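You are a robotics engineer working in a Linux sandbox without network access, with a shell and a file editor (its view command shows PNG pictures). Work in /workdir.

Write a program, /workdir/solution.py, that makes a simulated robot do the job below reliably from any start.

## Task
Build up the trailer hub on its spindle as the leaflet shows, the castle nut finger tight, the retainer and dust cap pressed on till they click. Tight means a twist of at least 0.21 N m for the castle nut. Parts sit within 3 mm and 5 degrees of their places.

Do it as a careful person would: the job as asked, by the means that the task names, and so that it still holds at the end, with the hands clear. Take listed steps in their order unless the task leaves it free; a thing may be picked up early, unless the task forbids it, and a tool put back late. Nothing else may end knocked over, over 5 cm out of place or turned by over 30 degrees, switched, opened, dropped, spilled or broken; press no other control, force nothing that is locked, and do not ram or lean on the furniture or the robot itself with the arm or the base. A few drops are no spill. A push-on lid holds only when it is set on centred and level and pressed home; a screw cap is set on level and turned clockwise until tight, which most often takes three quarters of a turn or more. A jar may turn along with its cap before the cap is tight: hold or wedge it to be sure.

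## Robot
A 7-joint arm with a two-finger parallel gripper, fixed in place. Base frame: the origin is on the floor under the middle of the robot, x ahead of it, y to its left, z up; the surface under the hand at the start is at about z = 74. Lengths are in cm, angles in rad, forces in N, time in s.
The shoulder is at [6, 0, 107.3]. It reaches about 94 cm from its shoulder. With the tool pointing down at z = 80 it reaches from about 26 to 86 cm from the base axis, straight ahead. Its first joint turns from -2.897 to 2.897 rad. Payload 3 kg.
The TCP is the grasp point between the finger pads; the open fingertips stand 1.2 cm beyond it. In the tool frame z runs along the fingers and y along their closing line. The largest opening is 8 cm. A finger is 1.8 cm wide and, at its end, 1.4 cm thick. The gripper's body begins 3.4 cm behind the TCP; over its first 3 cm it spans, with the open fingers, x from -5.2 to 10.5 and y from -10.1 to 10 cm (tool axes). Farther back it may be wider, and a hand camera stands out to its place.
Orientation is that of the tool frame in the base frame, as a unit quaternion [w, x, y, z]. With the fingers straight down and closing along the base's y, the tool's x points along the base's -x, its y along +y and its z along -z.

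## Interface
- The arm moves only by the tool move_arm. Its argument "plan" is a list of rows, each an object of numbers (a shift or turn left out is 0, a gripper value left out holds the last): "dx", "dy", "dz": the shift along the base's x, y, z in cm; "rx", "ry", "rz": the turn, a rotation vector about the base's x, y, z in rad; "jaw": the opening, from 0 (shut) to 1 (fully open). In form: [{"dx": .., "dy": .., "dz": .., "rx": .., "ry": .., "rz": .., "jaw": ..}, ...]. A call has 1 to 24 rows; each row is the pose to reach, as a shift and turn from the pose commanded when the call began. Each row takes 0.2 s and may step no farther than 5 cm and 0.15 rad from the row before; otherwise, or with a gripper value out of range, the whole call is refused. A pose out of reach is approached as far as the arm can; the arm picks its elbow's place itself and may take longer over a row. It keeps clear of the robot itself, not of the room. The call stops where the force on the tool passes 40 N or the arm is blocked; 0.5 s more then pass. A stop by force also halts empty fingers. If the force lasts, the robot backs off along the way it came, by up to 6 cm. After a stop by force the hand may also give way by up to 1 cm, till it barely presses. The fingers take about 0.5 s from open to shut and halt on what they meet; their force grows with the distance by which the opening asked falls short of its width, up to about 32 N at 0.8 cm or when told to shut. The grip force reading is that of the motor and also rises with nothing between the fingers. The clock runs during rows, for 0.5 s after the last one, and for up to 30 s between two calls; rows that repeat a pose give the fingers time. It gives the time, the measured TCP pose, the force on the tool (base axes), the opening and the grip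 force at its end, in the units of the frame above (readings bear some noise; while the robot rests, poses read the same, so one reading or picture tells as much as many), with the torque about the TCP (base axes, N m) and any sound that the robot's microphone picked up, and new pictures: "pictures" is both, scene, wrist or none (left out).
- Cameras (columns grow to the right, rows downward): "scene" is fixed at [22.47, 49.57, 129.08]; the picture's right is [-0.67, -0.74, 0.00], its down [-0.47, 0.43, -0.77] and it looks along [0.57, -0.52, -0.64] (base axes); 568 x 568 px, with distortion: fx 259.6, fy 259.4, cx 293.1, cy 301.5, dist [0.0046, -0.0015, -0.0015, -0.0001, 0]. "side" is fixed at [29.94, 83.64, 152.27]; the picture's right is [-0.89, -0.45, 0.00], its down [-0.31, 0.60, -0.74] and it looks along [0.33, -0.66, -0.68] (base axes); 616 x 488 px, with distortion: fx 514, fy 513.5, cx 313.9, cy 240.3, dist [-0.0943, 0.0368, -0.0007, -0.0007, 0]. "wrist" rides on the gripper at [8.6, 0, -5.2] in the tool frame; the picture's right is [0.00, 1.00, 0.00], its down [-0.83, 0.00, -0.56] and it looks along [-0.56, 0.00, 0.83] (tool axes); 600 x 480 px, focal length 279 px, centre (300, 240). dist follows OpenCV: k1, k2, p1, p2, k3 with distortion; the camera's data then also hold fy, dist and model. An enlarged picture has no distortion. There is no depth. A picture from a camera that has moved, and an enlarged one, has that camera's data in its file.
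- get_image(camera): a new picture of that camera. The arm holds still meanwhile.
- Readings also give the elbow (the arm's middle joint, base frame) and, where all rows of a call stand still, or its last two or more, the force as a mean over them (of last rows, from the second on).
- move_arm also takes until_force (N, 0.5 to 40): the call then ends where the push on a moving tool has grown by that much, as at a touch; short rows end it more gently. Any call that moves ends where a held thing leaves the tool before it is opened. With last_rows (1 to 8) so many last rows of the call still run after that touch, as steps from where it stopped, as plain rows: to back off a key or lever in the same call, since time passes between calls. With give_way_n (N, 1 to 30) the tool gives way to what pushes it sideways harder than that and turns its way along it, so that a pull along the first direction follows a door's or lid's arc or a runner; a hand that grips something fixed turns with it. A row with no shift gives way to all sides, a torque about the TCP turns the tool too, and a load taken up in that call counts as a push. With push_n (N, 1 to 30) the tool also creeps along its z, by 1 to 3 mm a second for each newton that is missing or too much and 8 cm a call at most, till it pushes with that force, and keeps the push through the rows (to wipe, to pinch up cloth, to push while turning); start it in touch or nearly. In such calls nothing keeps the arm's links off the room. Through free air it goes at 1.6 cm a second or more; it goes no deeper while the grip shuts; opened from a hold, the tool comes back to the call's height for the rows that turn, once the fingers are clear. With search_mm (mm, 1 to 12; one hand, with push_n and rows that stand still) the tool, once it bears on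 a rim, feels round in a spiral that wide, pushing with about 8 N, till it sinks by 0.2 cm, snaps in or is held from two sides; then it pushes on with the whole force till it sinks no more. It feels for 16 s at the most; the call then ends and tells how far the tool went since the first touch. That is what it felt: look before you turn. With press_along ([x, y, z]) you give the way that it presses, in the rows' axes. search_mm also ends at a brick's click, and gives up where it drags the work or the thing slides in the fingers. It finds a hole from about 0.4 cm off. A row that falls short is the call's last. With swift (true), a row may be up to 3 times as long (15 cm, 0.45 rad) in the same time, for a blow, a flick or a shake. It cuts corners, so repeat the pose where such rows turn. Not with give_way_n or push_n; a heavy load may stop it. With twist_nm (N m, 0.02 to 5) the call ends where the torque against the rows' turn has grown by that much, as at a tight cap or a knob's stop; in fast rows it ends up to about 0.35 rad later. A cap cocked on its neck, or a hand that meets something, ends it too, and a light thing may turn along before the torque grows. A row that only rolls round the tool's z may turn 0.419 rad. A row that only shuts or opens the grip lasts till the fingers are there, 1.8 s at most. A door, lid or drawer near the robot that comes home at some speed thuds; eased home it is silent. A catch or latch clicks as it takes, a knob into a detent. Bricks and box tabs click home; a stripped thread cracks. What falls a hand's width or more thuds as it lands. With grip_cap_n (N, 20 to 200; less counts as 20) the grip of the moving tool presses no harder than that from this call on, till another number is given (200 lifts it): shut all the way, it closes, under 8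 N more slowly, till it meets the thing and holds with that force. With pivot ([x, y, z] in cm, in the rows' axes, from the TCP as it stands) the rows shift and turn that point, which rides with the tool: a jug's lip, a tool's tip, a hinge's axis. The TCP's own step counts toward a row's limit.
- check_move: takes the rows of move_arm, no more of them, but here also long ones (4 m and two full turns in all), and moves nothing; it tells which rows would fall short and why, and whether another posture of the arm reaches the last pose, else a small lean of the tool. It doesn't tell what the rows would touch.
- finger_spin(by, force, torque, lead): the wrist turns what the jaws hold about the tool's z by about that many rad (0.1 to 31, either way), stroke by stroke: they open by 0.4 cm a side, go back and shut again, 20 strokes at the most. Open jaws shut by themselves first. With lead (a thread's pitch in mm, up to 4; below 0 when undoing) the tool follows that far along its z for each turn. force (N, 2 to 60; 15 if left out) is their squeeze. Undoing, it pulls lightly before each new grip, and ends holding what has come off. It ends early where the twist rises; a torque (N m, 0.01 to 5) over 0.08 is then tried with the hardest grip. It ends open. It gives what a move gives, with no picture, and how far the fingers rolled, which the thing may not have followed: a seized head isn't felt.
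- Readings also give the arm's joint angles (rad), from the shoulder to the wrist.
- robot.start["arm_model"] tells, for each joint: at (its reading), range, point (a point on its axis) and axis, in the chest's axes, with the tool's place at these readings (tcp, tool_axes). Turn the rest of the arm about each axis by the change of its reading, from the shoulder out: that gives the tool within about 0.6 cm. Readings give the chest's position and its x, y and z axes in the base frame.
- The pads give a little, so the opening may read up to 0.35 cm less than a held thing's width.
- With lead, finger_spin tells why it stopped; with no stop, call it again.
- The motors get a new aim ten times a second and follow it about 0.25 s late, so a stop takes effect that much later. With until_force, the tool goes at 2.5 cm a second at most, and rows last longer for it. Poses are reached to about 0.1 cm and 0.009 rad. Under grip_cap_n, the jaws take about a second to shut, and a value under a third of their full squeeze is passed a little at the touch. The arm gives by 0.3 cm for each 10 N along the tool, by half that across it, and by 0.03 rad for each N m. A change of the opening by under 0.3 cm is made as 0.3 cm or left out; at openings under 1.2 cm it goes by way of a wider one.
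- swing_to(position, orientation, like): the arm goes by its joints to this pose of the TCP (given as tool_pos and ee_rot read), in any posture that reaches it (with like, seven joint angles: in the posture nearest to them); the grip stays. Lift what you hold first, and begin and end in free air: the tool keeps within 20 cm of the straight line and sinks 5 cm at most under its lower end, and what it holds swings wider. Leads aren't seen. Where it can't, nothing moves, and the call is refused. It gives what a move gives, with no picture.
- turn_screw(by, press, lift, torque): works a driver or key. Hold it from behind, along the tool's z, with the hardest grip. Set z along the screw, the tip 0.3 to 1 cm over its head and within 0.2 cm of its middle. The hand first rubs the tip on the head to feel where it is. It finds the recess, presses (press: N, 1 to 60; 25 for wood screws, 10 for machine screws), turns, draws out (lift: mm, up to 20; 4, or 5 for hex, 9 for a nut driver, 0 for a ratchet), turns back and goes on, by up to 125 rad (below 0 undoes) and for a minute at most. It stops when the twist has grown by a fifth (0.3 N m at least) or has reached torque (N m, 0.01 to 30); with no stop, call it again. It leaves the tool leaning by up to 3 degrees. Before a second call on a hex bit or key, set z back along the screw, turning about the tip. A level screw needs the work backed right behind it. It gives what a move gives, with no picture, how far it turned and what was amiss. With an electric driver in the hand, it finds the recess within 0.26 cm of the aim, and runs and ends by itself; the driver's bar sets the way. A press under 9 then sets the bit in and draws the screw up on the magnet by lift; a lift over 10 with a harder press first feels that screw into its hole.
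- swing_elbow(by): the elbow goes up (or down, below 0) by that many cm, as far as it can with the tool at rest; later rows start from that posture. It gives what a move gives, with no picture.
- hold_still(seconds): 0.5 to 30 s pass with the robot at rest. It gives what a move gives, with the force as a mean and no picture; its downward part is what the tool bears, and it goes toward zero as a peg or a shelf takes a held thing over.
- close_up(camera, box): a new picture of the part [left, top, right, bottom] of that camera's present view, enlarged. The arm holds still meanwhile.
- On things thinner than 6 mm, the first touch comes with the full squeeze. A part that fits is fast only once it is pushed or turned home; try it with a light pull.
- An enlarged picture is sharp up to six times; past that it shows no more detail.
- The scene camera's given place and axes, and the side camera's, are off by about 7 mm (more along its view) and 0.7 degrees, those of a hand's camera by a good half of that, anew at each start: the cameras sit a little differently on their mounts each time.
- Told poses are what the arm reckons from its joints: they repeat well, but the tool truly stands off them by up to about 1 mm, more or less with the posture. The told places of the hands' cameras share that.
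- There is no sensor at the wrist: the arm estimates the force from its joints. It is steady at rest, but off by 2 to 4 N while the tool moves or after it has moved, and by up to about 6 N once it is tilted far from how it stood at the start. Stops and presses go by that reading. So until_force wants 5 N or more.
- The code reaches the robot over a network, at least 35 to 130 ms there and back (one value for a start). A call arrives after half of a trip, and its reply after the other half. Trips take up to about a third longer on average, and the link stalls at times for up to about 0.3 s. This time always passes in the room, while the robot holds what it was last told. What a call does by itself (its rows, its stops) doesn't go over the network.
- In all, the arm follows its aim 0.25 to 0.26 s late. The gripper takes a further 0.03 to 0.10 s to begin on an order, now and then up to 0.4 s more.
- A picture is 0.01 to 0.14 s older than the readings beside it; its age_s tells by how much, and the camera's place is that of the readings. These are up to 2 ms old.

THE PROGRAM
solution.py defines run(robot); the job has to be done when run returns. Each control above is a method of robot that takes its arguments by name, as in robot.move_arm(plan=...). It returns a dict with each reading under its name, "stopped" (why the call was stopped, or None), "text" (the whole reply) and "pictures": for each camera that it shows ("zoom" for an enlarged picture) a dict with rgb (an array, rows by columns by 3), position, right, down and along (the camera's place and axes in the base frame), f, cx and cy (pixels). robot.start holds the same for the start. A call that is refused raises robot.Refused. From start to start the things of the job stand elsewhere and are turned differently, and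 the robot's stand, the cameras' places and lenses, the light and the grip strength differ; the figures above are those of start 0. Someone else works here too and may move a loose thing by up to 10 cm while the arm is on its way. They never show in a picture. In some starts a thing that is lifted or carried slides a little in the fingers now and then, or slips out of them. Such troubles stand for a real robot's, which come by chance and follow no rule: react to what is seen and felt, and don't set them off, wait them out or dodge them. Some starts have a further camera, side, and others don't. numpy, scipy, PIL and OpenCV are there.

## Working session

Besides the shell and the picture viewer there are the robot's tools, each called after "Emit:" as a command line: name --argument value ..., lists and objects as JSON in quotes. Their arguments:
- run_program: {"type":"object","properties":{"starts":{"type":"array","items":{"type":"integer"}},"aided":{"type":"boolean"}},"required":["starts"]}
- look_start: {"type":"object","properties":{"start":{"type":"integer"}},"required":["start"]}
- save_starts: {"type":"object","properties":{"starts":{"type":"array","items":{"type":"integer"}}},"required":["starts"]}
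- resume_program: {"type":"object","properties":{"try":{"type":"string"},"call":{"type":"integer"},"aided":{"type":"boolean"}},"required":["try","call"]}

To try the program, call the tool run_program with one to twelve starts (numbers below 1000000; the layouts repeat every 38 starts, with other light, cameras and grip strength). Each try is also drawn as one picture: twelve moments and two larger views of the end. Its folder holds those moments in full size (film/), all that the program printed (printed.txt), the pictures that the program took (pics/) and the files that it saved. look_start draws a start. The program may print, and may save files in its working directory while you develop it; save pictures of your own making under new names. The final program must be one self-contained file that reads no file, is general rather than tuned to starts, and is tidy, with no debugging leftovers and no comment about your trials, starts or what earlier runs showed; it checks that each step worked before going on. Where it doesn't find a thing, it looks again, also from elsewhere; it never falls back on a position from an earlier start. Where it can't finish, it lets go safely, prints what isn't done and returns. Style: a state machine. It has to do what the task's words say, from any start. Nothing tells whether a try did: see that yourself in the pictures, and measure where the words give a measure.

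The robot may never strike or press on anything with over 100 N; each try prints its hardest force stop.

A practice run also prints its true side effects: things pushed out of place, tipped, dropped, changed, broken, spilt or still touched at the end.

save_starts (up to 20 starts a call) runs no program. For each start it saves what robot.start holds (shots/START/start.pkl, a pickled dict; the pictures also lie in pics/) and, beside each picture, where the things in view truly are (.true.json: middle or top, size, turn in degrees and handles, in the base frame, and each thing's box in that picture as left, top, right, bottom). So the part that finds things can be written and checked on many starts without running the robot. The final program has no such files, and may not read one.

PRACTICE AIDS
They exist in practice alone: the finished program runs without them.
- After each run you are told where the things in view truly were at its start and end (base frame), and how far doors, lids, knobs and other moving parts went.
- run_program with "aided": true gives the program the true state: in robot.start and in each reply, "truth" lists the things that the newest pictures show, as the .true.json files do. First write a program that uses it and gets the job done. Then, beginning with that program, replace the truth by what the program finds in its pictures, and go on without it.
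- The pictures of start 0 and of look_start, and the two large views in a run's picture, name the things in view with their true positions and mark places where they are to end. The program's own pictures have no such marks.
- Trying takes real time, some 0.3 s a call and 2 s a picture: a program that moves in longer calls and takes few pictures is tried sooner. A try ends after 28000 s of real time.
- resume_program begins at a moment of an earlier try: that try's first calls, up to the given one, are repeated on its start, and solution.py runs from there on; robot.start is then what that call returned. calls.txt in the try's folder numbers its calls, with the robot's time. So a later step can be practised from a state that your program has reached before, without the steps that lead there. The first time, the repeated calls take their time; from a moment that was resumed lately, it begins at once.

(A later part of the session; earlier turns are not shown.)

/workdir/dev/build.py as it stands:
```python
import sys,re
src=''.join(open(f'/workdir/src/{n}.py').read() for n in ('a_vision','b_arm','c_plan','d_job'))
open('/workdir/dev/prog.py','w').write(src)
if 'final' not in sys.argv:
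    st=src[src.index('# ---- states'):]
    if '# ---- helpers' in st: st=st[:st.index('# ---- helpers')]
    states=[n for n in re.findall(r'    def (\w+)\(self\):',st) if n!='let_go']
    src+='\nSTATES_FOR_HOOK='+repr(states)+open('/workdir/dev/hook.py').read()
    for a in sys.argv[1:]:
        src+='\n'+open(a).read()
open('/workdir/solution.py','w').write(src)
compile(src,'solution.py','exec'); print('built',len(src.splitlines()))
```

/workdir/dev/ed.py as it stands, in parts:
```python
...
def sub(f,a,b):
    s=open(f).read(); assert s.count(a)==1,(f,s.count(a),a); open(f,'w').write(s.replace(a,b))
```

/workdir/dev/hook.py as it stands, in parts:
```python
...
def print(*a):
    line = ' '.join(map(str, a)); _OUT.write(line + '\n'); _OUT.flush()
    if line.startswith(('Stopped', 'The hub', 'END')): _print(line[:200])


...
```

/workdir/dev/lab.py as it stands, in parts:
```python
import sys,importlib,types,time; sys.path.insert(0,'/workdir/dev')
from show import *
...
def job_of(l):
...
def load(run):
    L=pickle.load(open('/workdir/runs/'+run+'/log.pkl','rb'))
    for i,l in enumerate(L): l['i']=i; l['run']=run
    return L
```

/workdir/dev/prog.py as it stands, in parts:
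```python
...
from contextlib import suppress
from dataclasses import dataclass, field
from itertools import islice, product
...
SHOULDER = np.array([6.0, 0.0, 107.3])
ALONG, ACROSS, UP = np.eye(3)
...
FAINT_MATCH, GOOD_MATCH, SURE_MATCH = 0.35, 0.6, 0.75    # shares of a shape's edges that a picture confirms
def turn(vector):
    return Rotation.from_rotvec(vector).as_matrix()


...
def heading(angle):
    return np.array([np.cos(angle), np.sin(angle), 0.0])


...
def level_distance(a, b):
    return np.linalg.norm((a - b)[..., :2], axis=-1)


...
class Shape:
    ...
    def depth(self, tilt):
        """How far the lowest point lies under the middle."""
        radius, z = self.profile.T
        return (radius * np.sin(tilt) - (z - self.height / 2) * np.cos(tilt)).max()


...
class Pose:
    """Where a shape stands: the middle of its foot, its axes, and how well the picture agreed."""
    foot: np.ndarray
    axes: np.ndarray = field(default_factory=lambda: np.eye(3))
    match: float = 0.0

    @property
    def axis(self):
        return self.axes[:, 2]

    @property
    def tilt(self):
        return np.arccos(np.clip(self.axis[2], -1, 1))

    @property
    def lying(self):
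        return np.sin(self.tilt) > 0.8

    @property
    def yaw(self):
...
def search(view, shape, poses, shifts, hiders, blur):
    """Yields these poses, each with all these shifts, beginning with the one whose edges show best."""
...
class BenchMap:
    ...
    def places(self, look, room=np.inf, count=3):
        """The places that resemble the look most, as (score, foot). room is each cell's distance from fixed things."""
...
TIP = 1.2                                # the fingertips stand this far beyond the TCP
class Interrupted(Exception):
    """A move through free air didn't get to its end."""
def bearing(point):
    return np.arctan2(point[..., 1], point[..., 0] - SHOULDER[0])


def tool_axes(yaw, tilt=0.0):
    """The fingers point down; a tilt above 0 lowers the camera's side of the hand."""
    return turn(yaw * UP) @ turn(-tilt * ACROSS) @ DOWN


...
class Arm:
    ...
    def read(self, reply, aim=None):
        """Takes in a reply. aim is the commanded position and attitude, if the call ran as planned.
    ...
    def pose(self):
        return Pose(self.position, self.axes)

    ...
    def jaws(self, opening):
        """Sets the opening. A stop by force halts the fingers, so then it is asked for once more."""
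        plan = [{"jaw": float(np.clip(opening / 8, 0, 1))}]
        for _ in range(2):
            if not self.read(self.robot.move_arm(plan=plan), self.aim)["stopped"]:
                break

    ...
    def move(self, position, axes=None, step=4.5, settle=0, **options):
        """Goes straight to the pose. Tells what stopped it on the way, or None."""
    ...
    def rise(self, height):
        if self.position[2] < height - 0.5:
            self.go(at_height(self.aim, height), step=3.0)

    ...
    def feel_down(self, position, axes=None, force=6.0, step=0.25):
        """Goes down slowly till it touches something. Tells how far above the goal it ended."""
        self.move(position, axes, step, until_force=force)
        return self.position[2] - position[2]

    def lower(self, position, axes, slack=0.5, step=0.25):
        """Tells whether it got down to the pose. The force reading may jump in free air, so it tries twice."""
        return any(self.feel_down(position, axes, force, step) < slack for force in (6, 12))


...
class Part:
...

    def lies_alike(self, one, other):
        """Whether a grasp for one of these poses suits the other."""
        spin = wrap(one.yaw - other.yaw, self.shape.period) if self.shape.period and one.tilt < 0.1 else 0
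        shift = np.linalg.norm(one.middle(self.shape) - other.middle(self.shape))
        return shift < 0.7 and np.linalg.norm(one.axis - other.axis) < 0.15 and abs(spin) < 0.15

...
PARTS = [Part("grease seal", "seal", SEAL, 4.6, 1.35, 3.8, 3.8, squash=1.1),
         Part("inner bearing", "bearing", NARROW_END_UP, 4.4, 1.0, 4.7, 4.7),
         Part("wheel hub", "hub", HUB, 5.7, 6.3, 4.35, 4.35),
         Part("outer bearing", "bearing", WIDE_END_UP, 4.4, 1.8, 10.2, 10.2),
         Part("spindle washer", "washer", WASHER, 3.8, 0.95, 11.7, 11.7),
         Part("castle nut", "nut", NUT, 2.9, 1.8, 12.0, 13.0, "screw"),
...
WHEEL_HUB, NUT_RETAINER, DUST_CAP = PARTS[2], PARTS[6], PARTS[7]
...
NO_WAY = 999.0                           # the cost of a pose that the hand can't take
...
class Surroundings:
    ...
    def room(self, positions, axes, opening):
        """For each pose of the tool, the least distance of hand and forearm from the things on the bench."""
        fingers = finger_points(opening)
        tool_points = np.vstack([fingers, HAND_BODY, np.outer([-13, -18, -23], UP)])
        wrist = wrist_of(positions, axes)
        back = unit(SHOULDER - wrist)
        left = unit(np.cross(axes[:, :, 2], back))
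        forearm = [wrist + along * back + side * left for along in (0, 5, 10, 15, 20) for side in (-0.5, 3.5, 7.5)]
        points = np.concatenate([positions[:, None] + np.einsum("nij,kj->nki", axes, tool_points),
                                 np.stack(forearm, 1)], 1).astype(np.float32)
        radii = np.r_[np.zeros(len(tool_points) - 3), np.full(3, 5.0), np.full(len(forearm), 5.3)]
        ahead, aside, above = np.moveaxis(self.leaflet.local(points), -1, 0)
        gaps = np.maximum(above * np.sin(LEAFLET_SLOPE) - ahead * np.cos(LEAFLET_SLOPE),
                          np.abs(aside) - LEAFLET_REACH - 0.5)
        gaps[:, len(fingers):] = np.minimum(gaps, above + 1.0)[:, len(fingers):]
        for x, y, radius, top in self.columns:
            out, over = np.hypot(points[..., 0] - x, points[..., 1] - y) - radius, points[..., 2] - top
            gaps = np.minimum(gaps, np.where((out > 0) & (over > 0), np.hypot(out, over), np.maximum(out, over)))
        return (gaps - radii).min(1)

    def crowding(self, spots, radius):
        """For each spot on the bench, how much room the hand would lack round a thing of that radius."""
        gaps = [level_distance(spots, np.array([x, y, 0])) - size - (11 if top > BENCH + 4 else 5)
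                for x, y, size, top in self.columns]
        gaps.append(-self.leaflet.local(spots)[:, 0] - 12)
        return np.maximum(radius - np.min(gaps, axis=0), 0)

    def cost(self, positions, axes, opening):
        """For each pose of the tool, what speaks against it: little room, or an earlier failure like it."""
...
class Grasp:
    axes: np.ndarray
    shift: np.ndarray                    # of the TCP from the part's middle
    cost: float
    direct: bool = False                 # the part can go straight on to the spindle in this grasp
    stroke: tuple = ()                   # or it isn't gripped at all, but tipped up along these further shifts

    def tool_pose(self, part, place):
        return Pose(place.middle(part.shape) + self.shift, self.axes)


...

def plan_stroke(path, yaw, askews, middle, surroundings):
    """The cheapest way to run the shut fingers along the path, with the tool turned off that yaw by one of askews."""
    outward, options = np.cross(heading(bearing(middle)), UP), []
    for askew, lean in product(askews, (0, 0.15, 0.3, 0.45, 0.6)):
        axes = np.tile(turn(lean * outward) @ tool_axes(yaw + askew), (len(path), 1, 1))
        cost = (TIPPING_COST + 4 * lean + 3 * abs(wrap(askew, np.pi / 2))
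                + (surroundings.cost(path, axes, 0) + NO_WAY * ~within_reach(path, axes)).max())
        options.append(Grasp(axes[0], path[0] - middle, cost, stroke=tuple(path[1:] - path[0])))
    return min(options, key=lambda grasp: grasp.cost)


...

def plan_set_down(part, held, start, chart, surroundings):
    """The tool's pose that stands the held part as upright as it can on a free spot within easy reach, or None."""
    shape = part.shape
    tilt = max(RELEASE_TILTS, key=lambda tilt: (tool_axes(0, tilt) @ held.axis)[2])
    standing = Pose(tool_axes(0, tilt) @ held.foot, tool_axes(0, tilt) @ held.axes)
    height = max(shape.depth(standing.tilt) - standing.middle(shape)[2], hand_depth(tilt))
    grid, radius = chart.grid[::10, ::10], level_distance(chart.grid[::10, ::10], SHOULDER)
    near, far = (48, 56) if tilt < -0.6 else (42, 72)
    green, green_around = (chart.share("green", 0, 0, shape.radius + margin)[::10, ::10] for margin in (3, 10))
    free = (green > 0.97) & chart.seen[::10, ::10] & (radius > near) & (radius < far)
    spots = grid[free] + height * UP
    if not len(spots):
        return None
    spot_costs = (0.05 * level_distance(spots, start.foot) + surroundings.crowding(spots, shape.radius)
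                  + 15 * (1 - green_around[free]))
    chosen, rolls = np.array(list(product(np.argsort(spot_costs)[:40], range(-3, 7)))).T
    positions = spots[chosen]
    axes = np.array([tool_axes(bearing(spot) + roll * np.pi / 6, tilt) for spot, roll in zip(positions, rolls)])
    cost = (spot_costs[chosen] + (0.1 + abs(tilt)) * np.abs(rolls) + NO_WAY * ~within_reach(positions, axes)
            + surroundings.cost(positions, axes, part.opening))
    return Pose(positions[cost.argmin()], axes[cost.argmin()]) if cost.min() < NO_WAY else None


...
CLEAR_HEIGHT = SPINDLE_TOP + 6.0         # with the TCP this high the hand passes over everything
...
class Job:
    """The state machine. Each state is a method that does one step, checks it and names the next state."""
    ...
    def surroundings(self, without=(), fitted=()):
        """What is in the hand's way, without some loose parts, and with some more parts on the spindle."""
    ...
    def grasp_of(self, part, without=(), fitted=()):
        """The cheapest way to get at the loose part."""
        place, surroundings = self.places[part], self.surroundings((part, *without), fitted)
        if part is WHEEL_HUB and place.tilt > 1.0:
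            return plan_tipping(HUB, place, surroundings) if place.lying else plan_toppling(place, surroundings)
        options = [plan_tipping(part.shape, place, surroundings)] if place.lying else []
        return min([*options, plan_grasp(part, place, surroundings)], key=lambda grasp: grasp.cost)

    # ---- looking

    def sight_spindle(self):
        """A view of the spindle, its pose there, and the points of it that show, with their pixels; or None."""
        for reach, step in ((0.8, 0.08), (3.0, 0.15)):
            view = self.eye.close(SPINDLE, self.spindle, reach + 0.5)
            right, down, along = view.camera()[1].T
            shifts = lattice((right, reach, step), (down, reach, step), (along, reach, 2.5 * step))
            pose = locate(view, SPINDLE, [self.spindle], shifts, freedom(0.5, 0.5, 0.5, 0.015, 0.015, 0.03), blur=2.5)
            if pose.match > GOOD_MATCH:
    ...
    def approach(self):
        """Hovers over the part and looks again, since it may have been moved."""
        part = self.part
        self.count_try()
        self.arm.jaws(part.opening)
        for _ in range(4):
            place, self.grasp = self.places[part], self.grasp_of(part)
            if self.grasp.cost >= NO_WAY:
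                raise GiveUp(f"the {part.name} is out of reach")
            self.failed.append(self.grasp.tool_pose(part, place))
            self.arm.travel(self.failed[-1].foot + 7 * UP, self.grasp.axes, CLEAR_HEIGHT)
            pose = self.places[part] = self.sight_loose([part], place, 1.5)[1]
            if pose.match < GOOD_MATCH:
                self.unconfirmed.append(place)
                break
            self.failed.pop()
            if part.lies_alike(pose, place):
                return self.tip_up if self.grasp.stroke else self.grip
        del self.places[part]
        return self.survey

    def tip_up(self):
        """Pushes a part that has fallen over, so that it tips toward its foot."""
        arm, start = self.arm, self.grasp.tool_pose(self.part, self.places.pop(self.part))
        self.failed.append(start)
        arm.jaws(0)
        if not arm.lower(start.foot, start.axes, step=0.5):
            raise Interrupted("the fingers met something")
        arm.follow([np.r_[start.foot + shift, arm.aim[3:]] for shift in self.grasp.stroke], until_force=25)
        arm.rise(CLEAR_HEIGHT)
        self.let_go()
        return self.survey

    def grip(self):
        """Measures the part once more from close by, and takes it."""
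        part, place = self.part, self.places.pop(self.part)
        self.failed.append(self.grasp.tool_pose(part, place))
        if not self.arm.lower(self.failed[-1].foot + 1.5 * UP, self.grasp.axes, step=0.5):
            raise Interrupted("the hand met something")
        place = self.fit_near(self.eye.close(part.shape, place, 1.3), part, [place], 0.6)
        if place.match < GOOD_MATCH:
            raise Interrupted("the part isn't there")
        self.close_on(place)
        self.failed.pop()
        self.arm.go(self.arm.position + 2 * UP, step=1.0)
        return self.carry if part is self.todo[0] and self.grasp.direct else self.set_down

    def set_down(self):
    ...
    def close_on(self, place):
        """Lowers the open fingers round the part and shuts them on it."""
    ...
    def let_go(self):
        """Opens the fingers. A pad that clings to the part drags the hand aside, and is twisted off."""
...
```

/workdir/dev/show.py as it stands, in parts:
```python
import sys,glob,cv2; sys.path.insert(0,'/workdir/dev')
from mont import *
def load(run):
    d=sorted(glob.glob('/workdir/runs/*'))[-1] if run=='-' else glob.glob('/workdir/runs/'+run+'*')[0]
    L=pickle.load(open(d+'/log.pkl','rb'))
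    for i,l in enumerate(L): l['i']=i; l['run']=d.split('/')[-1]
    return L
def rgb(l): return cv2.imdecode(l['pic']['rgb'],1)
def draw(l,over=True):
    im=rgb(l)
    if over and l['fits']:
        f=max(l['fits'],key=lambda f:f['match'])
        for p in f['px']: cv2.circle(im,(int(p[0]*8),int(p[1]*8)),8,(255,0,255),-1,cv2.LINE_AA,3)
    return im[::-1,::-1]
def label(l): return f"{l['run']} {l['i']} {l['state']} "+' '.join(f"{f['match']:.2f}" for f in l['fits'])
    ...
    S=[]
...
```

```bash
cd /workdir && cat dev/ed.py && cat > /tmp/e1.py <<'E'
import sys; sys.path.insert(0,'/workdir/dev')
from ed import *
sub(C,'''            gaps = np.minimum(gaps, np.where((out > 0) & (over > 0), np.hypot(out, over), np.maximum(out, over)))
''','''            gap = np.where((out > 0) & (over > 0), np.hypot(out, over), np.maximum(out, over))
            if radius < 1.3:             # the hand can't be far inside the thin spindle, and still it is in the way
                gap = np.minimum(gap, 5 * gap)
            gaps = np.minimum(gaps, gap)
''')
sub(C,'''    stroke: tuple = ()                   # or it isn't gripped at all, but tipped up along these further shifts
''','''    stroke: tuple = ()                   # or it isn't gripped at all, but tipped up along these further shifts
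    dragging: bool = False               # or dragged along them
''')
sub(C,'''def plan_stroke(path, yaw, askews, middle, surroundings):
    """The cheapest way to run the shut fingers along the path, with the tool turned off that yaw by one of askews."""
    outward, options = np.cross(heading(bearing(middle)), UP), []
    for askew, lean in product(askews, (0, 0.15, 0.3, 0.45, 0.6)):
        axes = np.tile(turn(lean * outward) @ tool_axes(yaw + askew), (len(path), 1, 1))
''','''def plan_stroke(path, yaw, askews, middle, surroundings, pointing=None):
    """The cheapest way to run the shut fingers along the path, with the tool turned off that yaw by one of askews.
    The fingers may lean to point outward, or else that way."""
    pivot, options = np.cross(heading(bearing(middle)) if pointing is None else pointing, UP), []
    for askew, lean in product(askews, (0, 0.15, 0.3, 0.45, 0.6, 0.75)):
        axes = np.tile(turn(lean * pivot) @ tool_axes(yaw + askew), (len(path), 1, 1))
''')
sub(C,'''def plan_set_down(''','''def plan_drag(shape, pose, surroundings):
    """The stroke that drags a part to where there is more room, with the shut fingers bearing on its top."""
    middle, options = pose.middle(shape), []
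    top = middle + (shape.depth(np.pi - pose.tilt) + TIP) * UP
    for yaw in np.arange(12) * np.pi / 6:
        path = top + np.outer(np.arange(9), heading(yaw))
        grasp = plan_stroke(path, yaw, np.arange(8) * np.pi / 4, middle, surroundings, -heading(yaw))
        out_of_reach = max(abs(level_distance(path[-1], SHOULDER) - 56) - 16, 0)
        grasp.cost += 4 * surroundings.crowding(path, shape.radius).mean() + 2 * out_of_reach
        options.append(replace(grasp, dragging=True))
    return min(options, key=lambda grasp: grasp.cost)


def plan_set_down(''')
sub(A,'import dataclass, field','import dataclass, field, replace')
sub(D,'''    # ---- looking
''','''    def way_to(self, part):
        """The grasp of the loose part. Where there is none, or two have failed, the stroke that drags it clear."""
        place, grasp = self.places[part], self.grasp_of(part)
        failures = sum(level_distance(pose.foot, place.middle(part.shape)) < 2 for pose in self.failed)
        if part is WHEEL_HUB or grasp.cost < NO_WAY and failures % 3 < 2:
            return grasp
        drag = plan_drag(part.shape, place, self.surroundings([part]))
        return drag if drag.cost < NO_WAY else grasp

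    # ---- looking
''')
sub(D,"place, self.grasp = self.places[part], self.grasp_of(part)","place, self.grasp = self.places[part], self.way_to(part)")
sub(D,"return self.tip_up if self.grasp.stroke else self.grip","return self.drag_clear if self.grasp.dragging else self.tip_up if self.grasp.stroke else self.grip")
sub(D,'''    def grip(self):
        """Measures the part once more from close by, and takes it."""
        part, place = self.part, self.places.pop(self.part)
''','''    def drag_clear(self):
        """Bears on a part that can't be gripped where it lies, and drags it away from what is in the way."""
        arm, start = self.arm, self.grasp.tool_pose(self.part, self.places[self.part])
        self.failed.append(start)
        arm.jaws(0)
        if not arm.lower(start.foot + 0.5 * UP, start.axes, slack=0.8, step=0.5):
            raise Interrupted("the hand met something")
        arm.feel_down(start.foot - 2.5 * UP, step=0.15)
        arm.move(arm.position + self.grasp.stroke[-1], step=0.45, push_n=8, press_along=[0, 0, -1])
        self.places[self.part].foot += self.grasp.stroke[-1]
        arm.rise(CLEAR_HEIGHT)
        self.let_go()
        return self.survey

    def grip(self):
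        """Measures the part once more from close by, and takes it."""
        part, place = self.part, self.places[self.part]
''')
sub(D,'''        if place.match < GOOD_MATCH:
            raise Interrupted("the part isn't there")
        self.close_on(place)
        self.failed.pop()
''','''        if place.match < GOOD_MATCH:
            del self.places[part]
            raise Interrupted("the part isn't there")
        self.close_on(place)
        del self.places[part]
        self.failed.pop()
''')
E
python /tmp/e1.py && python dev/build.py && cat > /tmp/t1.py <<'E'
import sys; sys.path.insert(0,'/workdir/dev')
from lab import *
for run,i,k in (('102_start135',32,0),('102_start205',66,0),('102_start204',29,0),('102_start140',159,5),('102_start136',65,2)):
    L=load(run); l=L[i]; j,v=job_of(l); f=max(l['fits'],key=lambda f:f['match']); part=PARTS[k]
    j.places[part]=Pose(f['foot'],f['axes']); t=time.time()
    g=j.grasp_of(part); print(run,'grasp',g.cost,g.shift,g.axes[:,2], 'others',{p.name:q.foot for p,q in j.places.items() if level_distance(q.foot,f['foot'])<12})
    if k!=2:
        d=plan_drag(part.shape,j.places[part],j.surroundings([part])); print('   drag',d.cost,d.stroke[-1],d.axes[:,2],d.axes[:,1],time.time()-t)
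E
python /tmp/t1.py
```

```text
A,B,C,D=('/workdir/src/%s.py'%n for n in ('a_vision','b_arm','c_plan','d_job'))
def sub(f,a,b):
    s=open(f).read(); assert s.count(a)==1,(f,s.count(a),a); open(f,'w').write(s.replace(a,b))
built 1766
102_start135 grasp 19.29333888270285 [0.   0.   0.06] [ 0.55  0.   -0.84] others {'castle nut': array([53.9 , 22.53, 74.  ]), 'inner bearing': array([54.17, 30.65, 74.07]), 'grease seal': array([57.65, 22.45, 74.65])}
   drag 46.42500769791157 [-6.93  4.    0.  ] [ 0.26 -0.15 -0.96] [ 0.5   0.87 -0.  ] 1.5250859260559082
102_start205 grasp 36.87374164487504 [0.46 0.65 0.24] [-0.48 -0.69 -0.54] others {'wheel hub': array([53.18, 21.05, 73.98]), 'grease seal': array([57.74, 24.63, 76.11])}
   drag 65.77723504341317 [6.93 4.   0.  ] [-0.26 -0.15 -0.96] [ 0.83  0.48 -0.3 ] 1.328918695449829
102_start204 grasp 4.8620866426286975 [0. 0. 0.] [ 0.  0. -1.] others {'castle nut': array([50.99, 20.44, 74.03]), 'grease seal': array([51.21, 20.02, 75.02])}
   drag 30.288681383846257 [ 0. -8.  0.] [ 0.  0. -1.] [0. 1. 0.] 1.2903127670288086
102_start140 grasp 33.774537752272714 [0.   0.   0.91] [ 0.  0. -1.] others {'castle nut': array([58.9 , 22.95, 80.47])}
   drag 75.47974222762602 [-6.93 -4.    0.  ] [ 0.26  0.15 -0.96] [ 0.5  -0.87  0.  ] 1.4612042903900146
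102_start136 grasp 1011.0 [ 0.02 -4.22  6.58] [ 0.  0. -1.] others {'wheel hub': array([67.14, 58.34, 80.28])}
```

```bash
cd /workdir && cat > /tmp/e2.py <<'E'
import sys; sys.path.insert(0,'/workdir/dev')
from ed import *
sub(D,'''        arm, start = self.arm, self.grasp.tool_pose(self.part, self.places[self.part])
''','''        arm, start = self.arm, self.grasp.tool_pose(self.part, self.places.pop(self.part))
''')
sub(D,'''        self.places[self.part].foot += self.grasp.stroke[-1]
''','')
E
python /tmp/e2.py; sed -n 90,170p dev/hook.py; cat > dev/o_stop1.py <<'E'

_insp=Job.inspect
def _stop_after(self):
    n=len(self.todo); nxt=_insp(self)
    return None if len(self.todo)<n else nxt
Job.inspect=_stop_after
E
python dev/resume.py 102_start135 55 survey dev/o_stop1.py
```

```text
Job.fit_resting = _resting


def _wrap(name):
    f = getattr(Job, name)

    def state(self):
        _LAST['job'] = self
        _LAST['state'] = name + ' ' + (self.part.name if self.part else '')
        r = _LAST.get('r', {})
        print(f"[{_LAST.get('n')}] t={r.get('time')} {_LAST['state']} p {self.arm.position} op {self.arm.opening}" + (f" held {self.held.foot} {self.held.axes[:, 2]}" if self.held else ''))
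        try:
            return f(self)
        except (Interrupted, GiveUp) as e:
            print('   !!', type(e).__name__, e); raise
        finally:
            if name == 'calibrate': print('    mount', self.eye.mount * [1, 1, 1, 100, 100, 100], 'spindle', self.spindle.foot, round(self.spindle.yaw, 3))
            if name == 'approach' and self.grasp: g = self.grasp; print(f"    grasp roll {wrap(attitude(self.arm.position, g.axes)[2] - bearing(self.arm.position)):.2f} tilt {np.arcsin(-g.axes[2, 0]):.2f} shift {g.shift} cost {g.cost:.1f} direct {g.direct}")
            if name == 'survey' and self.leaflet and 'leaf' not in _LAST: _LAST['leaf'] = 1; print('    leaflet', self.spindle.local(self.leaflet.foot), round(wrap(self.leaflet.yaw - self.spindle.yaw), 3), round(self.leaflet.match, 2))
    setattr(Job, name, state)


for _n in STATES_FOR_HOOK:
    _wrap(_n)


def run(robot):
    job = Job(_Spy(robot))
    try:
        job.run()
    finally:
        print('END t', _LAST.get('r', {}).get('time'), 'calls', _LAST.get('n'), 'pictures', len(_LOG), 'cpu', round(_tm.process_time()))
        _pk.dump(_LOG, open('log.pkl', 'wb'))
built 1784
```

Emit:
resume_program --try "102_start135" --call 55

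```text
start 135: the program crashed; ended at 1741 s after 256 calls; force stops 0; side effects: hub seal is still touched; picture: runs/104_start135/film.png
truly, at the start (base frame, cm): grease seal middle [42.3, 31.0, 74.4], turned 123.0 degrees; taper bearing middle [54.3, 30.7, 74.7], turned 31.0 degrees; wheel hub middle [72.6, 42.3, 78.0], turned -177.0 degrees; taper bearing middle [65.7, 2.0, 74.8], turned 72.0 degrees; spindle washer middle [61.2, -6.1, 75.7], turned 89.0 degrees; castle nut middle [54.0, 22.5, 74.9], turned -8.0 degrees; nut retainer middle [51.9, 10.7, 74.5], turned -117.0 degrees; dust cap middle [75.2, 30.2, 75.6], turned 51.0 degrees; washer rest middle [61.2, -6.1, 74.8], turned -1.0 degrees
truly, at the end (base frame, cm): grease seal middle [63.1, 20.0, 92.9], turned 94.0 degrees; taper bearing middle [54.3, 30.7, 74.7], turned 31.0 degrees; wheel hub middle [72.6, 42.3, 78.0], turned -177.0 degrees; taper bearing middle [65.7, 2.0, 74.8], turned 72.0 degrees; spindle washer middle [61.2, -6.1, 75.7], turned 89.0 degrees; castle nut middle [50.1, 22.3, 74.9], turned 34.0 degrees; nut retainer middle [51.9, 10.7, 74.5], turned -117.0 degrees; dust cap middle [75.2, 30.2, 75.6], turned 51.0 degrees; leaflet middle [93.9, 23.8, 87.3], turned -97.0 degrees; washer rest middle [61.2, -6.1, 74.8], turned -1.0 degrees
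END t 1740.5 calls 256 pictures 192 cpu 1508
Traceback (most recent call last):
  File "solution.py", line 1033, in run
    state = state()
  File "solution.py", line 1745, in state
    return f(self)
  File "solution.py", line 1335, in hunt
    for spots in self.visit_hiding_places(part):
                 ~~~~~~~~~~~~~~~~~~~~~~~~^^^^^^
  File "solution.py", line 1215, in visit_hiding_places
    self.arm.travel(at_height(centre, CLEAR_HEIGHT + 6), tool_axes(bearing(centre) + roll), CLEAR_HEIGHT)
    ~~~~~~~~~~~~~~~^^^^^^^^^^^^^^^^^^^^^^^^^^^^^^^^^^^^^^^^^^^^^^^^^^^^^^^^^^^^^^^^^^^^^^^^^^^^^^^^^^^^^^
  File "solution.py", line 637, in travel
    self.go(position, axes, settle=2)
    ~~~~~~~^^^^^^^^^^^^^^^^^^^^^^^^^^
  File "solution.py", line 615, in go
    stopped = self.move(position, axes, **options)
  File "solution.py", line 608, in move
    return self.follow(aims + [goal] * settle, **options)
           ~~~~~~~~~~~^^^^^^^^^^^^^^^^^^^^^^^^^^^^^^^^^^^
  File "solution.py", line 598, in follow
    return self.read(self.robot.move_arm(plan=plan, **options), aims[-1])["stopped"]
                     ~~~~~~~~~~~~~~~~~~~^^^^^^^^^^^^^^^^^^^^^^
  File "solution.py", line 1679, in call
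    if _tm.process_time() > CPU_GUARD: raise SystemError('cpu guard')
                                       ^^^^^^^^^^^^^^^^^^^^^^^^^^^^^^
SystemError: cpu guard

During handling of the above exception, another exception occurred:

Traceback (most recent call last):
  File "solution.py", line 1762, in run
    job.run()
    ~~~~~~~^^
  File "solution.py", line 1038, in run
    self.stop(reason)
    ~~~~~~~~~^^^^^^^^
  File "solution.py", line 1635, in stop
    self.let_go()
    ~~~~~~~~~~~^^
  File "solution.py", line 1613, in let_go
    arm.jaws(self.part.width + 2.3)
    ~~~~~~~~^^^^^^^^^^^^^^^^^^^^^^^
  File "solution.py", line 573, in jaws
    if not self.read(self.robot.move_arm(plan=plan), self.aim)["stopped"]:
                     ~~~~~~~~~~~~~~~~~~~^^^^^^^^^^^
  File "solution.py", line 1679, in call
    if _tm.process_time() > CPU_GUARD: raise SystemError('cpu guard')
                                       ^^^^^^^^^^^^^^^^^^^^^^^^^^^^^^
SystemError: cpu guard
```

```bash
cd /workdir && awk '!/^    (fit|fallen)/ || $NF>0.6' runs/104_start135/dev.txt | cut -c1-170 | head -60
```

```text
[1] t=None survey grease seal p [62.98 20.05 94.11] op 6.92
    fallen[3] SEAL [57.6  22.41 75.01] tilt 19.1 m 0.81 
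    leaflet [21.6  5.2  0. ] -0.125 0.0
[6] t=120.1 choose grease seal p [ 39.    19.98 110.  ] op 6.92
[6] t=120.1 approach grease seal p [ 39.    19.98 110.  ] op 6.92
    fallen[4] SEAL [57.81 22.46 74.7 ] tilt 19.7 m 0.83 
    grasp roll -0.42 tilt 0.58 shift [0.   0.   0.12] cost 13.5 direct False
[10] t=131.7 grip grease seal p [57.47 22.49 82.56] op 6.61
    fit[5] SEAL [57.82 22.45 74.65] tilt 19.7 m 0.62 
      14 move_arm {'until_force': 6} p [57.67, 22.48, 76.06] F [-0.3, -2.1, 2.4] op 6.61 {"row 11: touch; the commanded pose now lies on the row's line, as far
      15 move_arm {'until_force': 12} p [57.62, 22.5, 76.06] F [0.9, -0.5, -0.1] op 6.61 {"row 6: touch; the commanded pose now lies on the row's line, as far 
   !! Interrupted the fingers met something
[15] t=149.7 recover grease seal p [57.62 22.5  76.06] op 6.61
[17] t=152.4 inspect grease seal p [57.66 22.43 93.02] op 6.92
[26] t=182.6 survey grease seal p [62.97 20.03 94.17] op 6.92
[29] t=201.5 choose grease seal p [ 38.93  20.04 109.99] op 6.92
[29] t=201.5 approach grease seal p [ 38.93  20.04 109.99] op 6.92
    fallen[13] SEAL [57.81 22.47 74.71] tilt 19.7 m 0.82 
    grasp roll -0.41 tilt 0.58 shift [0.  0.  0.1] cost 24.1 direct False
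[33] t=206.9 grip grease seal p [57.69 22.48 82.25] op 6.61
   !! Interrupted the part isn't there
[35] t=218.9 recover grease seal p [57.73 22.47 76.82] op 6.61
[37] t=225.6 inspect grease seal p [57.66 22.43 93.1 ] op 6.92
[46] t=255.5 survey grease seal p [63.01 20.04 94.16] op 6.92
    fallen[23] SEAL [57.68 22.41 74.91] tilt 18.9 m 0.80 
[51] t=269.4 choose grease seal p [ 38.99  20.05 109.98] op 6.92
[51] t=269.4 approach grease seal p [ 38.99  20.05 109.98] op 6.92
    fallen[24] SEAL [57.82 22.45 74.72] tilt 19.4 m 0.90 
    grasp roll -0.93 tilt 0.30 shift [0.   0.   2.37] cost 44.2 direct False
[55] t=283.4 drag_clear grease seal p [57.6  22.35 84.66] op 6.61
      58 move_arm {'until_force': 6.0} p [57.68, 22.48, 76.53] F [-0.3, -2.3, 1.8] op 0.0 {"row 12: touch; the commanded pose now lies on the row's line, as far
      59 move_arm {'push_n': 8, 'press_along': [0, 0, -1]} p [51.0, 26.29, 76.14] F [4.1, -6.0, 8.6] op 0.0 {}
[61] t=313.7 survey grease seal p [50.68 26.46 92.81] op 0.32
    fit[29] NUT [50.07 22.31 74.01] tilt 0.0 m 0.85 
[105] t=389.8 hunt grease seal p [ 35.88   2.84 109.98] op 0.48
    fallen[72] SEAL [57.75 22.7  76.93] tilt 85.4 m 0.80 
    fallen[73] SEAL [57.79 19.64 76.5 ] tilt 85.2 m 0.72 
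    fallen[75] SEAL [61.05 14.21 76.42] tilt 81.8 m 0.68 
    fallen[76] SEAL [63.86 14.18 76.26] tilt 81.9 m 0.75 
    fallen[82] SEAL [61.29 26.42 76.15] tilt 71.8 m 0.66 
    fallen[83] SEAL [57.81 23.6  76.5 ] tilt 84.9 m 0.64 
    fallen[93] SEAL [62.76 25.45 76.84] tilt 73.9 m 0.68 
    fallen[94] SEAL [62.59 25.57 76.43] tilt 73.9 m 0.68 
    fallen[97] SEAL [62.72 14.36 76.7 ] tilt 79.5 m 0.74 
    fallen[98] SEAL [62.35 14.37 76.76] tilt 79.5 m 0.70 
    fallen[102] SEAL [65.76 25.56 76.48] tilt 73.9 m 0.64 
    fallen[131] SEAL [83.67  3.82 76.36] tilt 95.5 m 0.81 
    fallen[132] SEAL [83.79  3.78 76.34] tilt 95.4 m 0.81 
    fallen[133] SEAL [81.38 10.18 75.61] tilt 51.9 m 0.78 
    fallen[142] SEAL [84.46 33.47 75.53] tilt 52.1 m 0.72 
    fallen[143] SEAL [84.93 37.77 75.59] tilt 52.0 m 0.77 
[199] t=1470.4 choose grease seal p [ 60.96  20.01 109.97] op 0.61
[199] t=1470.4 approach grease seal p [ 60.96  20.01 109.97] op 0.61
    grasp roll 0.92 tilt 0.58 shift [-0.45 -0.66  0.  ] cost 46.8 direct False
[203] t=1605.9 survey grease seal p [83.36  3.6  83.33] op 0.09
[247] t=1692.5 hunt grease seal p [ 35.84   2.78 109.98] op 0.09
END t 1740.5 calls 256 pictures 192 cpu 1508
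```

View /workdir/runs/104_start135/film.png

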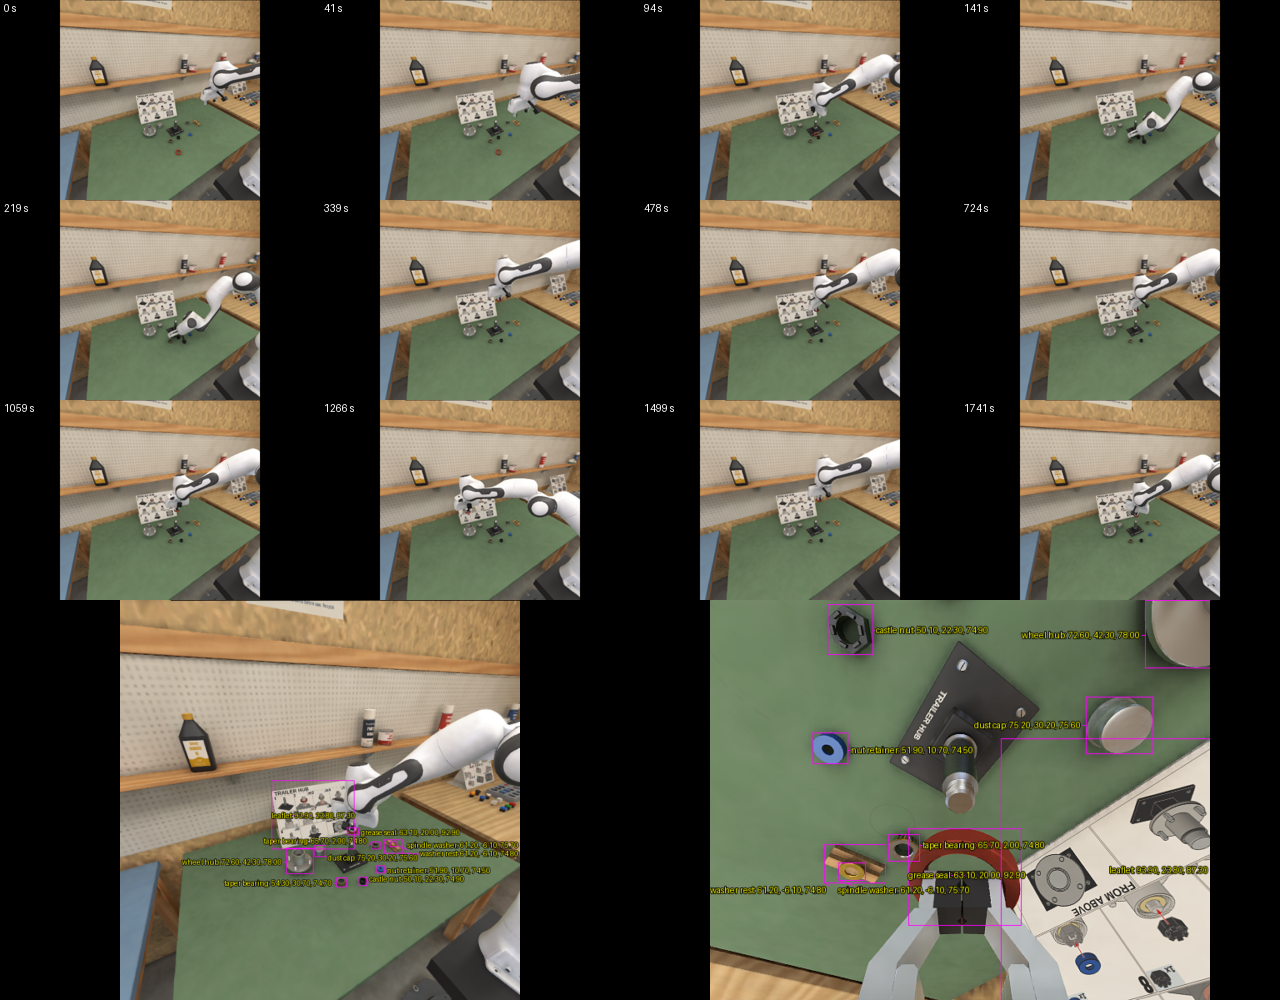

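```bash
cd /workdir && cat > /tmp/e3.py <<'E'
import sys; sys.path.insert(0,'/workdir/dev')
from ed import *
sub(C,'''def plan_stroke(path, yaw, askews, middle, surroundings, pointing=None):
    """The cheapest way to run the shut fingers along the path, with the tool turned off that yaw by one of askews.
    The fingers may lean to point outward, or else that way."""''','''def plan_stroke(path, yaw, askews, middle, surroundings, opening=0.0, pointing=None):
    """The cheapest way to run the fingers along the path, with the tool turned off that yaw by one of askews.
    They may lean to point outward, or else that way."""''')
sub(C,"(surroundings.cost(path, axes, 0) + NO_WAY","(surroundings.cost(path, axes, opening) + NO_WAY")
sub(C,'''def plan_drag(shape, pose, surroundings):
    """The stroke that drags a part to where there is more room, with the shut fingers bearing on its top."""
    middle, options = pose.middle(shape), []
''','''def plan_drag(part, pose, surroundings):
    """The stroke that drags a part to where there is more room, with the fingertips bearing on its top."""
    shape, middle, options = part.shape, pose.middle(part.shape), []
''')
sub(C,"np.arange(8) * np.pi / 4, middle, surroundings, -heading(yaw))","np.arange(8) * np.pi / 4, middle, surroundings, part.straddle, -heading(yaw))")
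sub(C,'''    def lies_alike(self''','''    @property
    def straddle(self):
        """The opening at which the fingertips stand on its wall, and can't get wedged in its bore."""
        return self.width - 2.2

    def lies_alike(self''')
sub(D,"plan_drag(part.shape, place,","plan_drag(part, place,")
sub(D,'''        arm.jaws(0)
        if not arm.lower(start.foot + 0.5 * UP''','''        arm.jaws(self.part.straddle)
        if not arm.lower(start.foot + 0.5 * UP''')
E
python /tmp/e3.py; echo "CPU_GUARD=500" > dev/o_t500.py; python dev/resume.py 102_start135 55 survey dev/o_stop1.py dev/o_t500.py
```

```text
built 1791
```

Emit:
resume_program --try "102_start135" --call 55

```text
start 135: the program ran to its end; ended at 715 s after 217 calls; force stops 1, the hardest at 40 N; side effects: none; picture: runs/105_start135/film.png
truly, at the start (base frame, cm): grease seal middle [42.3, 31.0, 74.4], turned 123.0 degrees; taper bearing middle [54.3, 30.7, 74.7], turned 31.0 degrees; wheel hub middle [72.6, 42.3, 78.0], turned -177.0 degrees; taper bearing middle [65.7, 2.0, 74.8], turned 72.0 degrees; spindle washer middle [61.2, -6.1, 75.7], turned 89.0 degrees; castle nut middle [54.0, 22.5, 74.9], turned -8.0 degrees; nut retainer middle [51.9, 10.7, 74.5], turned -117.0 degrees; dust cap middle [75.2, 30.2, 75.6], turned 51.0 degrees; washer rest middle [61.2, -6.1, 74.8], turned -1.0 degrees
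truly, at the end (base frame, cm): grease seal middle [63.0, 20.0, 78.2], turned 158.0 degrees; taper bearing middle [54.3, 30.7, 74.7], turned 31.0 degrees; wheel hub middle [72.6, 42.3, 78.0], turned -177.0 degrees; taper bearing middle [65.7, 2.0, 74.8], turned 72.0 degrees; spindle washer middle [61.2, -6.1, 75.7], turned 89.0 degrees; castle nut middle [38.6, 27.5, 74.9], turned 10.0 degrees; nut retainer middle [51.9, 10.7, 74.5], turned -117.0 degrees; dust cap middle [75.2, 30.2, 75.6], turned 51.0 degrees; washer rest middle [61.2, -6.1, 74.8], turned -1.0 degrees; leaflet middle [93.9, 23.8, 87.3], turned -97.0 degrees
END t 714.8 calls 217 pictures 59 cpu 255
```

```bash
cd /workdir && awk '!/^    (fit|fallen)/ || $NF>0.6' runs/105_start135/dev.txt | cut -c1-150 | grep -v -e choose -e 'recover' | sed -n '14,110p'
```

```text
    fallen[13] SEAL [57.82 22.45 74.7 ] tilt 19.7 m 0.81 
    grasp roll -0.41 tilt 0.58 shift [0.  0.  0.1] cost 24.0 direct False
[33] t=215.6 grip grease seal p [57.67 22.47 82.21] op 6.61
      37 move_arm {'until_force': 6} p [57.67, 22.45, 76.06] F [0.8, -3.8, 1.1] op 6.61 {"row 9: touch; the commanded pose now lies on the row's line,
      38 move_arm {'until_force': 12} p [57.57, 22.49, 75.98] F [0.5, -1.5, 2.0] op 6.61 {"row 6: touch; the commanded pose now lies on the row's line
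   !! Interrupted the fingers met something
[40] t=238.5 inspect grease seal p [57.59 22.45 93.05] op 6.9
[49] t=271.2 survey grease seal p [63.05 20.07 94.12] op 6.9
[52] t=291.3 approach grease seal p [ 39.04  20.03 109.96] op 6.9
    fallen[22] SEAL [57.81 22.47 74.73] tilt 19.5 m 0.87 
    grasp roll -0.67 tilt 0.31 shift [0.  0.  2.4] cost 45.7 direct False
[56] t=297.9 drag_clear grease seal p [57.65 22.46 84.55] op 6.61
      59 move_arm {'until_force': 6.0} p [57.67, 22.46, 77.54] F [0.6, -1.2, 2.1] op 2.41 {"row 6: touch; the commanded pose now lies on the row's lin
      60 move_arm {'push_n': 8, 'press_along': [0, 0, -1]} p [50.87, 18.55, 76.26] F [2.9, -1.6, 8.5] op 2.47 {}
[62] t=326.2 survey grease seal p [50.75 18.45 92.73] op 6.9
    fit[25] NUT [49.5  19.89 74.02] tilt 0.0 m 0.89 
    fallen[26] SEAL [57.64 22.4  74.89] tilt 18.6 m 0.86 
[68] t=334.2 approach castle nut p [ 38.92  20.06 110.03] op 6.9
    fit[27] NUT [49.49 19.91 73.95] tilt 0.0 m 0.93 
    grasp roll -0.09 tilt -0.00 shift [0.   0.   0.91] cost 0.0 direct True
[72] t=349.5 grip castle nut p [49.5  19.88 82.83] op 4.91
    fit[28] NUT [49.48 19.9  73.93] tilt 0.0 m 0.93 
[78] t=361.0 set_down castle nut p [49.43 19.89 77.75] op 2.81 held [ 0.02 -0.    1.85] [-0.  0. -1.]
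      82 move_arm {'until_force': 6} p [38.58, 27.47, 75.76] F [-0.4, -1.1, 0.5] op 2.81 {"row 15: touch; the commanded pose now lies on the row's lin
[85] t=372.9 survey castle nut p [38.47 27.43 78.77] op 5.2
    fit[30] NUT [38.59 27.44 74.05] tilt 0.0 m 0.87 
[89] t=376.8 approach grease seal p [ 38.98  19.98 109.98] op 5.2
    fallen[31] SEAL [57.83 22.44 74.74] tilt 19.2 m 0.94 
    grasp roll 2.44 tilt -0.66 shift [-0.77  0.22  0.14] cost 21.4 direct False
[94] t=387.6 grip grease seal p [56.76 22.63 82.47] op 6.6
    fit[32] SEAL [57.83 22.44 74.68] tilt 19.1 m 0.99 
      98 move_arm {'until_force': 6} p [56.85, 22.69, 76.28] F [-1.2, -3.2, 2.9] op 6.6 {"row 9: touch; the commanded pose now lies on the row's line,
      99 move_arm {'until_force': 12} p [56.83, 22.7, 76.29] F [-0.1, -2.9, 2.5] op 6.6 {"row 6: touch; the commanded pose now lies on the row's line,
   !! Interrupted the fingers met something
[101] t=410.7 survey grease seal p [56.92 22.7  93.01] op 6.89
[104] t=417.6 approach grease seal p [ 39.03  19.99 109.96] op 6.89
    fallen[34] SEAL [57.76 22.41 74.67] tilt 19.3 m 0.92 
    grasp roll -0.14 tilt 0.50 shift [-0.77 -0.21  0.1 ] cost 28.6 direct False
[108] t=424.0 grip grease seal p [56.96 22.22 82.28] op 6.6
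    fit[35] SEAL [57.74 22.42 74.65] tilt 19.2 m 0.96 
      112 move_arm {'until_force': 6} p [56.83, 22.22, 76.28] F [-0.4, -2.3, 1.2] op 6.6 {"row 8: touch; the commanded pose now lies on the row's line
      113 move_arm {'until_force': 12} p [56.82, 22.26, 76.19] F [0.2, -1.7, 1.5] op 6.6 {"row 7: touch; the commanded pose now lies on the row's line
   !! Interrupted the fingers met something
[115] t=454.3 survey grease seal p [56.71 22.2  93.01] op 6.89
[117] t=456.6 approach grease seal p [ 38.99  20.   109.96] op 6.89
    fallen[37] SEAL [57.78 22.46 74.71] tilt 19.2 m 0.97 
    grasp roll -1.19 tilt 0.31 shift [0.   0.   2.38] cost 38.8 direct False
[121] t=464.8 drag_clear grease seal p [57.66 22.38 84.53] op 6.58
      124 move_arm {'until_force': 6.0} p [57.6, 22.43, 77.18] F [-1.2, -2.6, 1.6] op 2.38 {"row 9: touch; the commanded pose now lies on the row's li
      125 move_arm {'push_n': 8, 'press_along': [0, 0, -1]} p [49.94, 22.31, 76.19] F [6.2, -4.6, 8.6] op 2.3 {}
[127] t=493.5 survey grease seal p [49.65 22.42 92.8 ] op 6.89
    fallen[40] SEAL [57.49 22.33 75.02] tilt 18.6 m 0.86 
[132] t=500.7 approach grease seal p [ 38.89  20.13 109.99] op 6.89
    fallen[41] SEAL [57.71 22.4  74.68] tilt 18.7 m 0.95 
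    grasp roll -0.43 tilt 0.12 shift [-0.4   0.01  0.  ] cost 24.1 direct False
[136] t=515.3 grip grease seal p [56.96 22.27 82.4 ] op 6.58
    fit[42] SEAL [57.73 22.41 74.64] tilt 19.1 m 0.96 
      140 move_arm {'until_force': 6} p [57.21, 22.45, 75.93] F [-1.5, -1.8, 1.9] op 6.58 {"row 11: touch; the commanded pose now lies on the row's li
      141 move_arm {'until_force': 12} p [57.21, 22.45, 75.93] F [-0.9, -2.1, 1.7] op 6.58 {"row 7: touch; the commanded pose now lies on the row's li
   !! Interrupted the fingers met something
[143] t=545.1 survey grease seal p [57.09 22.39 93.1 ] op 6.89
[145] t=547.3 approach grease seal p [ 38.97  19.96 109.93] op 6.89
    fallen[44] SEAL [57.78 22.39 74.71] tilt 18.9 m 0.95 
    grasp roll 2.46 tilt -0.66 shift [-0.77  0.21  0.14] cost 29.9 direct False
[150] t=557.3 grip grease seal p [56.77 22.59 82.22] op 6.58
    fit[45] SEAL [57.79 22.39 74.68] tilt 18.9 m 0.99 
      154 move_arm {'until_force': 6} p [56.9, 22.6, 76.31] F [-0.6, -3.2, 3.0] op 6.56 {"row 8: touch; the commanded pose now lies on the row's line,
      155 move_arm {'until_force': 12} p [56.89, 22.62, 76.29] F [-0.8, -3.2, 4.2] op 6.56 {"row 7: touch; the commanded pose now lies on the row's li
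   !! Interrupted the fingers met something
[157] t=580.9 survey grease seal p [56.89 22.6  92.96] op 6.87
[160] t=587.7 approach grease seal p [ 39.02  20.04 109.93] op 6.87
    fallen[47] SEAL [57.72 22.43 74.68] tilt 18.8 m 0.95 
    grasp roll -0.93 tilt 0.30 shift [0.   0.   2.37] cost 41.7 direct False
[164] t=595.2 drag_clear grease seal p [57.61 22.39 84.47] op 6.56
      167 move_arm {'until_force': 6.0} p [57.66, 22.45, 77.26] F [-1.0, -2.6, 2.2] op 2.35 {"row 10: touch; the commanded pose now lies on the row's 
      168 move_arm {'push_n': 8, 'press_along': [0, 0, -1]} p [50.9, 26.27, 75.44] F [6.1, -4.1, 7.5] op 2.36 {}
[170] t=622.2 survey grease seal p [50.62 26.38 92.8 ] op 6.89
    fallen[50] SEAL [56.88 22.53 75.07] tilt 15.5 m 0.88 
[174] t=624.4 approach grease seal p [ 38.93  20.17 109.89] op 6.89
    fallen[51] SEAL [57.2  22.57 74.57] tilt 15.6 m 0.95 
    grasp roll -0.43 tilt 0.12 shift [-0.4   0.    0.05] cost 21.0 direct False
[178] t=638.9 grip grease seal p [56.37 22.56 82.53] op 6.6
    fit[52] SEAL [57.2  22.58 74.52] tilt 15.8 m 0.92 
      182 move_arm {'until_force': 6} p [56.65, 22.6, 75.34] F [-0.7, -2.1, 2.1] op 6.58 {"row 16: touch; the commanded pose now lies on the row's lin
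      183 move_arm {} p [56.61, 22.67, 75.51] F [-1.4, -1.0, 3.6] op 3.33 {'row 1: the force on the tool passed its limit at 40 N (the readings 
[185] t=663.1 set_down grease seal p [56.61 22.65 77.39] op 3.33 held [-0.47 -0.    1.05] [ 0.15  0.01 -0.99]
      189 move_arm {'until_force': 6} p [45.56, 42.58, 75.36] F [-1.7, -1.3, 1.2] op 3.33 {"row 14: touch; the commanded pose now lies on the row's li
[192] t=676.1 survey grease seal p [45.88 42.93 78.34] op 6.94
    fit[54] SEAL [45.76 42.75 74.07] tilt 0.0 m 0.88 
[196] t=680.2 approach grease seal p [ 38.99  20.02 109.92] op 6.94
    fit[55] SEAL [45.79 42.83 73.98] tilt 0.0 m 0.92 
    grasp roll 0.00 tilt -0.00 shift [0.  0.  0.9] cost 0.0 direct True
[200] t=687.2 grip grease seal p [45.78 42.75 82.4 ] op 6.65
    fit[56] SEAL [45.79 42.83 73.94] tilt 0.0 m 0.96 
[206] t=698.2 carry grease seal p [45.8  42.78 77.33] op 3.35 held [-0.01 -0.    1.42] [-0.01  0.   -1.  ]
    fit[57] SEAL [62.9  20.04 90.74] tilt 0.9 m 0.96 
[209] t=702.3 put_on grease seal p [63.01 20.06 92.07] op 3.35 held [0.11 0.02 1.33] [-0.02  0.   -1.  ]
```

```bash
cd /workdir && cat > /tmp/pl.py <<'E'
import glob,re,numpy as np
for f in sorted(glob.glob('runs/*/dev.txt')):
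    L=open(f).read().splitlines(); sp=None; st=''
    for i,l in enumerate(L):
        m=re.search(r'spindle \[\s*([-\d.]+)\s+([-\d.]+)',l)
        if m and 'mount' in l: sp=np.array(m.groups(),float)
        m=re.match(r'\[\d+\] t=\S+ (\w+)',l)
        if m: st=m[1]
        m=re.match(r'\s+(?:fit|fallen)\[(\d+)\] (\w+) \[\s*([-\d.]+)\s+([-\d.]+)\s+([-\d.]+)\s*\] tilt ([\d.]+) m ([\d.]+)(.*)',l)
        if m and sp is not None and st=='grip':
            p=np.array(m.groups()[2:5],float); d=np.abs(p[:2]-sp)
            if d[0]<6 and d[1]<8 and p[2]<78: print(f.split('/')[1],l.strip()[:110],'=>',L[i+1].strip()[:90])
E
python /tmp/pl.py | grep -v start135 | cut -c1-220
```

```text
102_start138 fit[79] WIDE_END_UP [70.37 29.94 74.34] tilt 13.4 m 0.88 => 267 move_arm {'until_force': 6} p [70.79, 29.54, 75.52] F [-0.8, 0.1, 2.1] op 6.4 {"row 16
102_start205 fit[143] SEAL [57.72 23.95 74.64] tilt 18.2 m 0.92 => 280 move_arm {'until_force': 6} p [57.58, 24.03, 76.04] F [-0.2, 0.4, 0.7] op 6.55 {"row 1
102_start207 fit[34] SEAL [58.88 34.15 77.03] tilt 88.9 m 0.80 => [77] t=207.0 set_down grease seal p [58.04 33.97 79.05] op 3.34 held [-0.74 -0.    0.35] [
```

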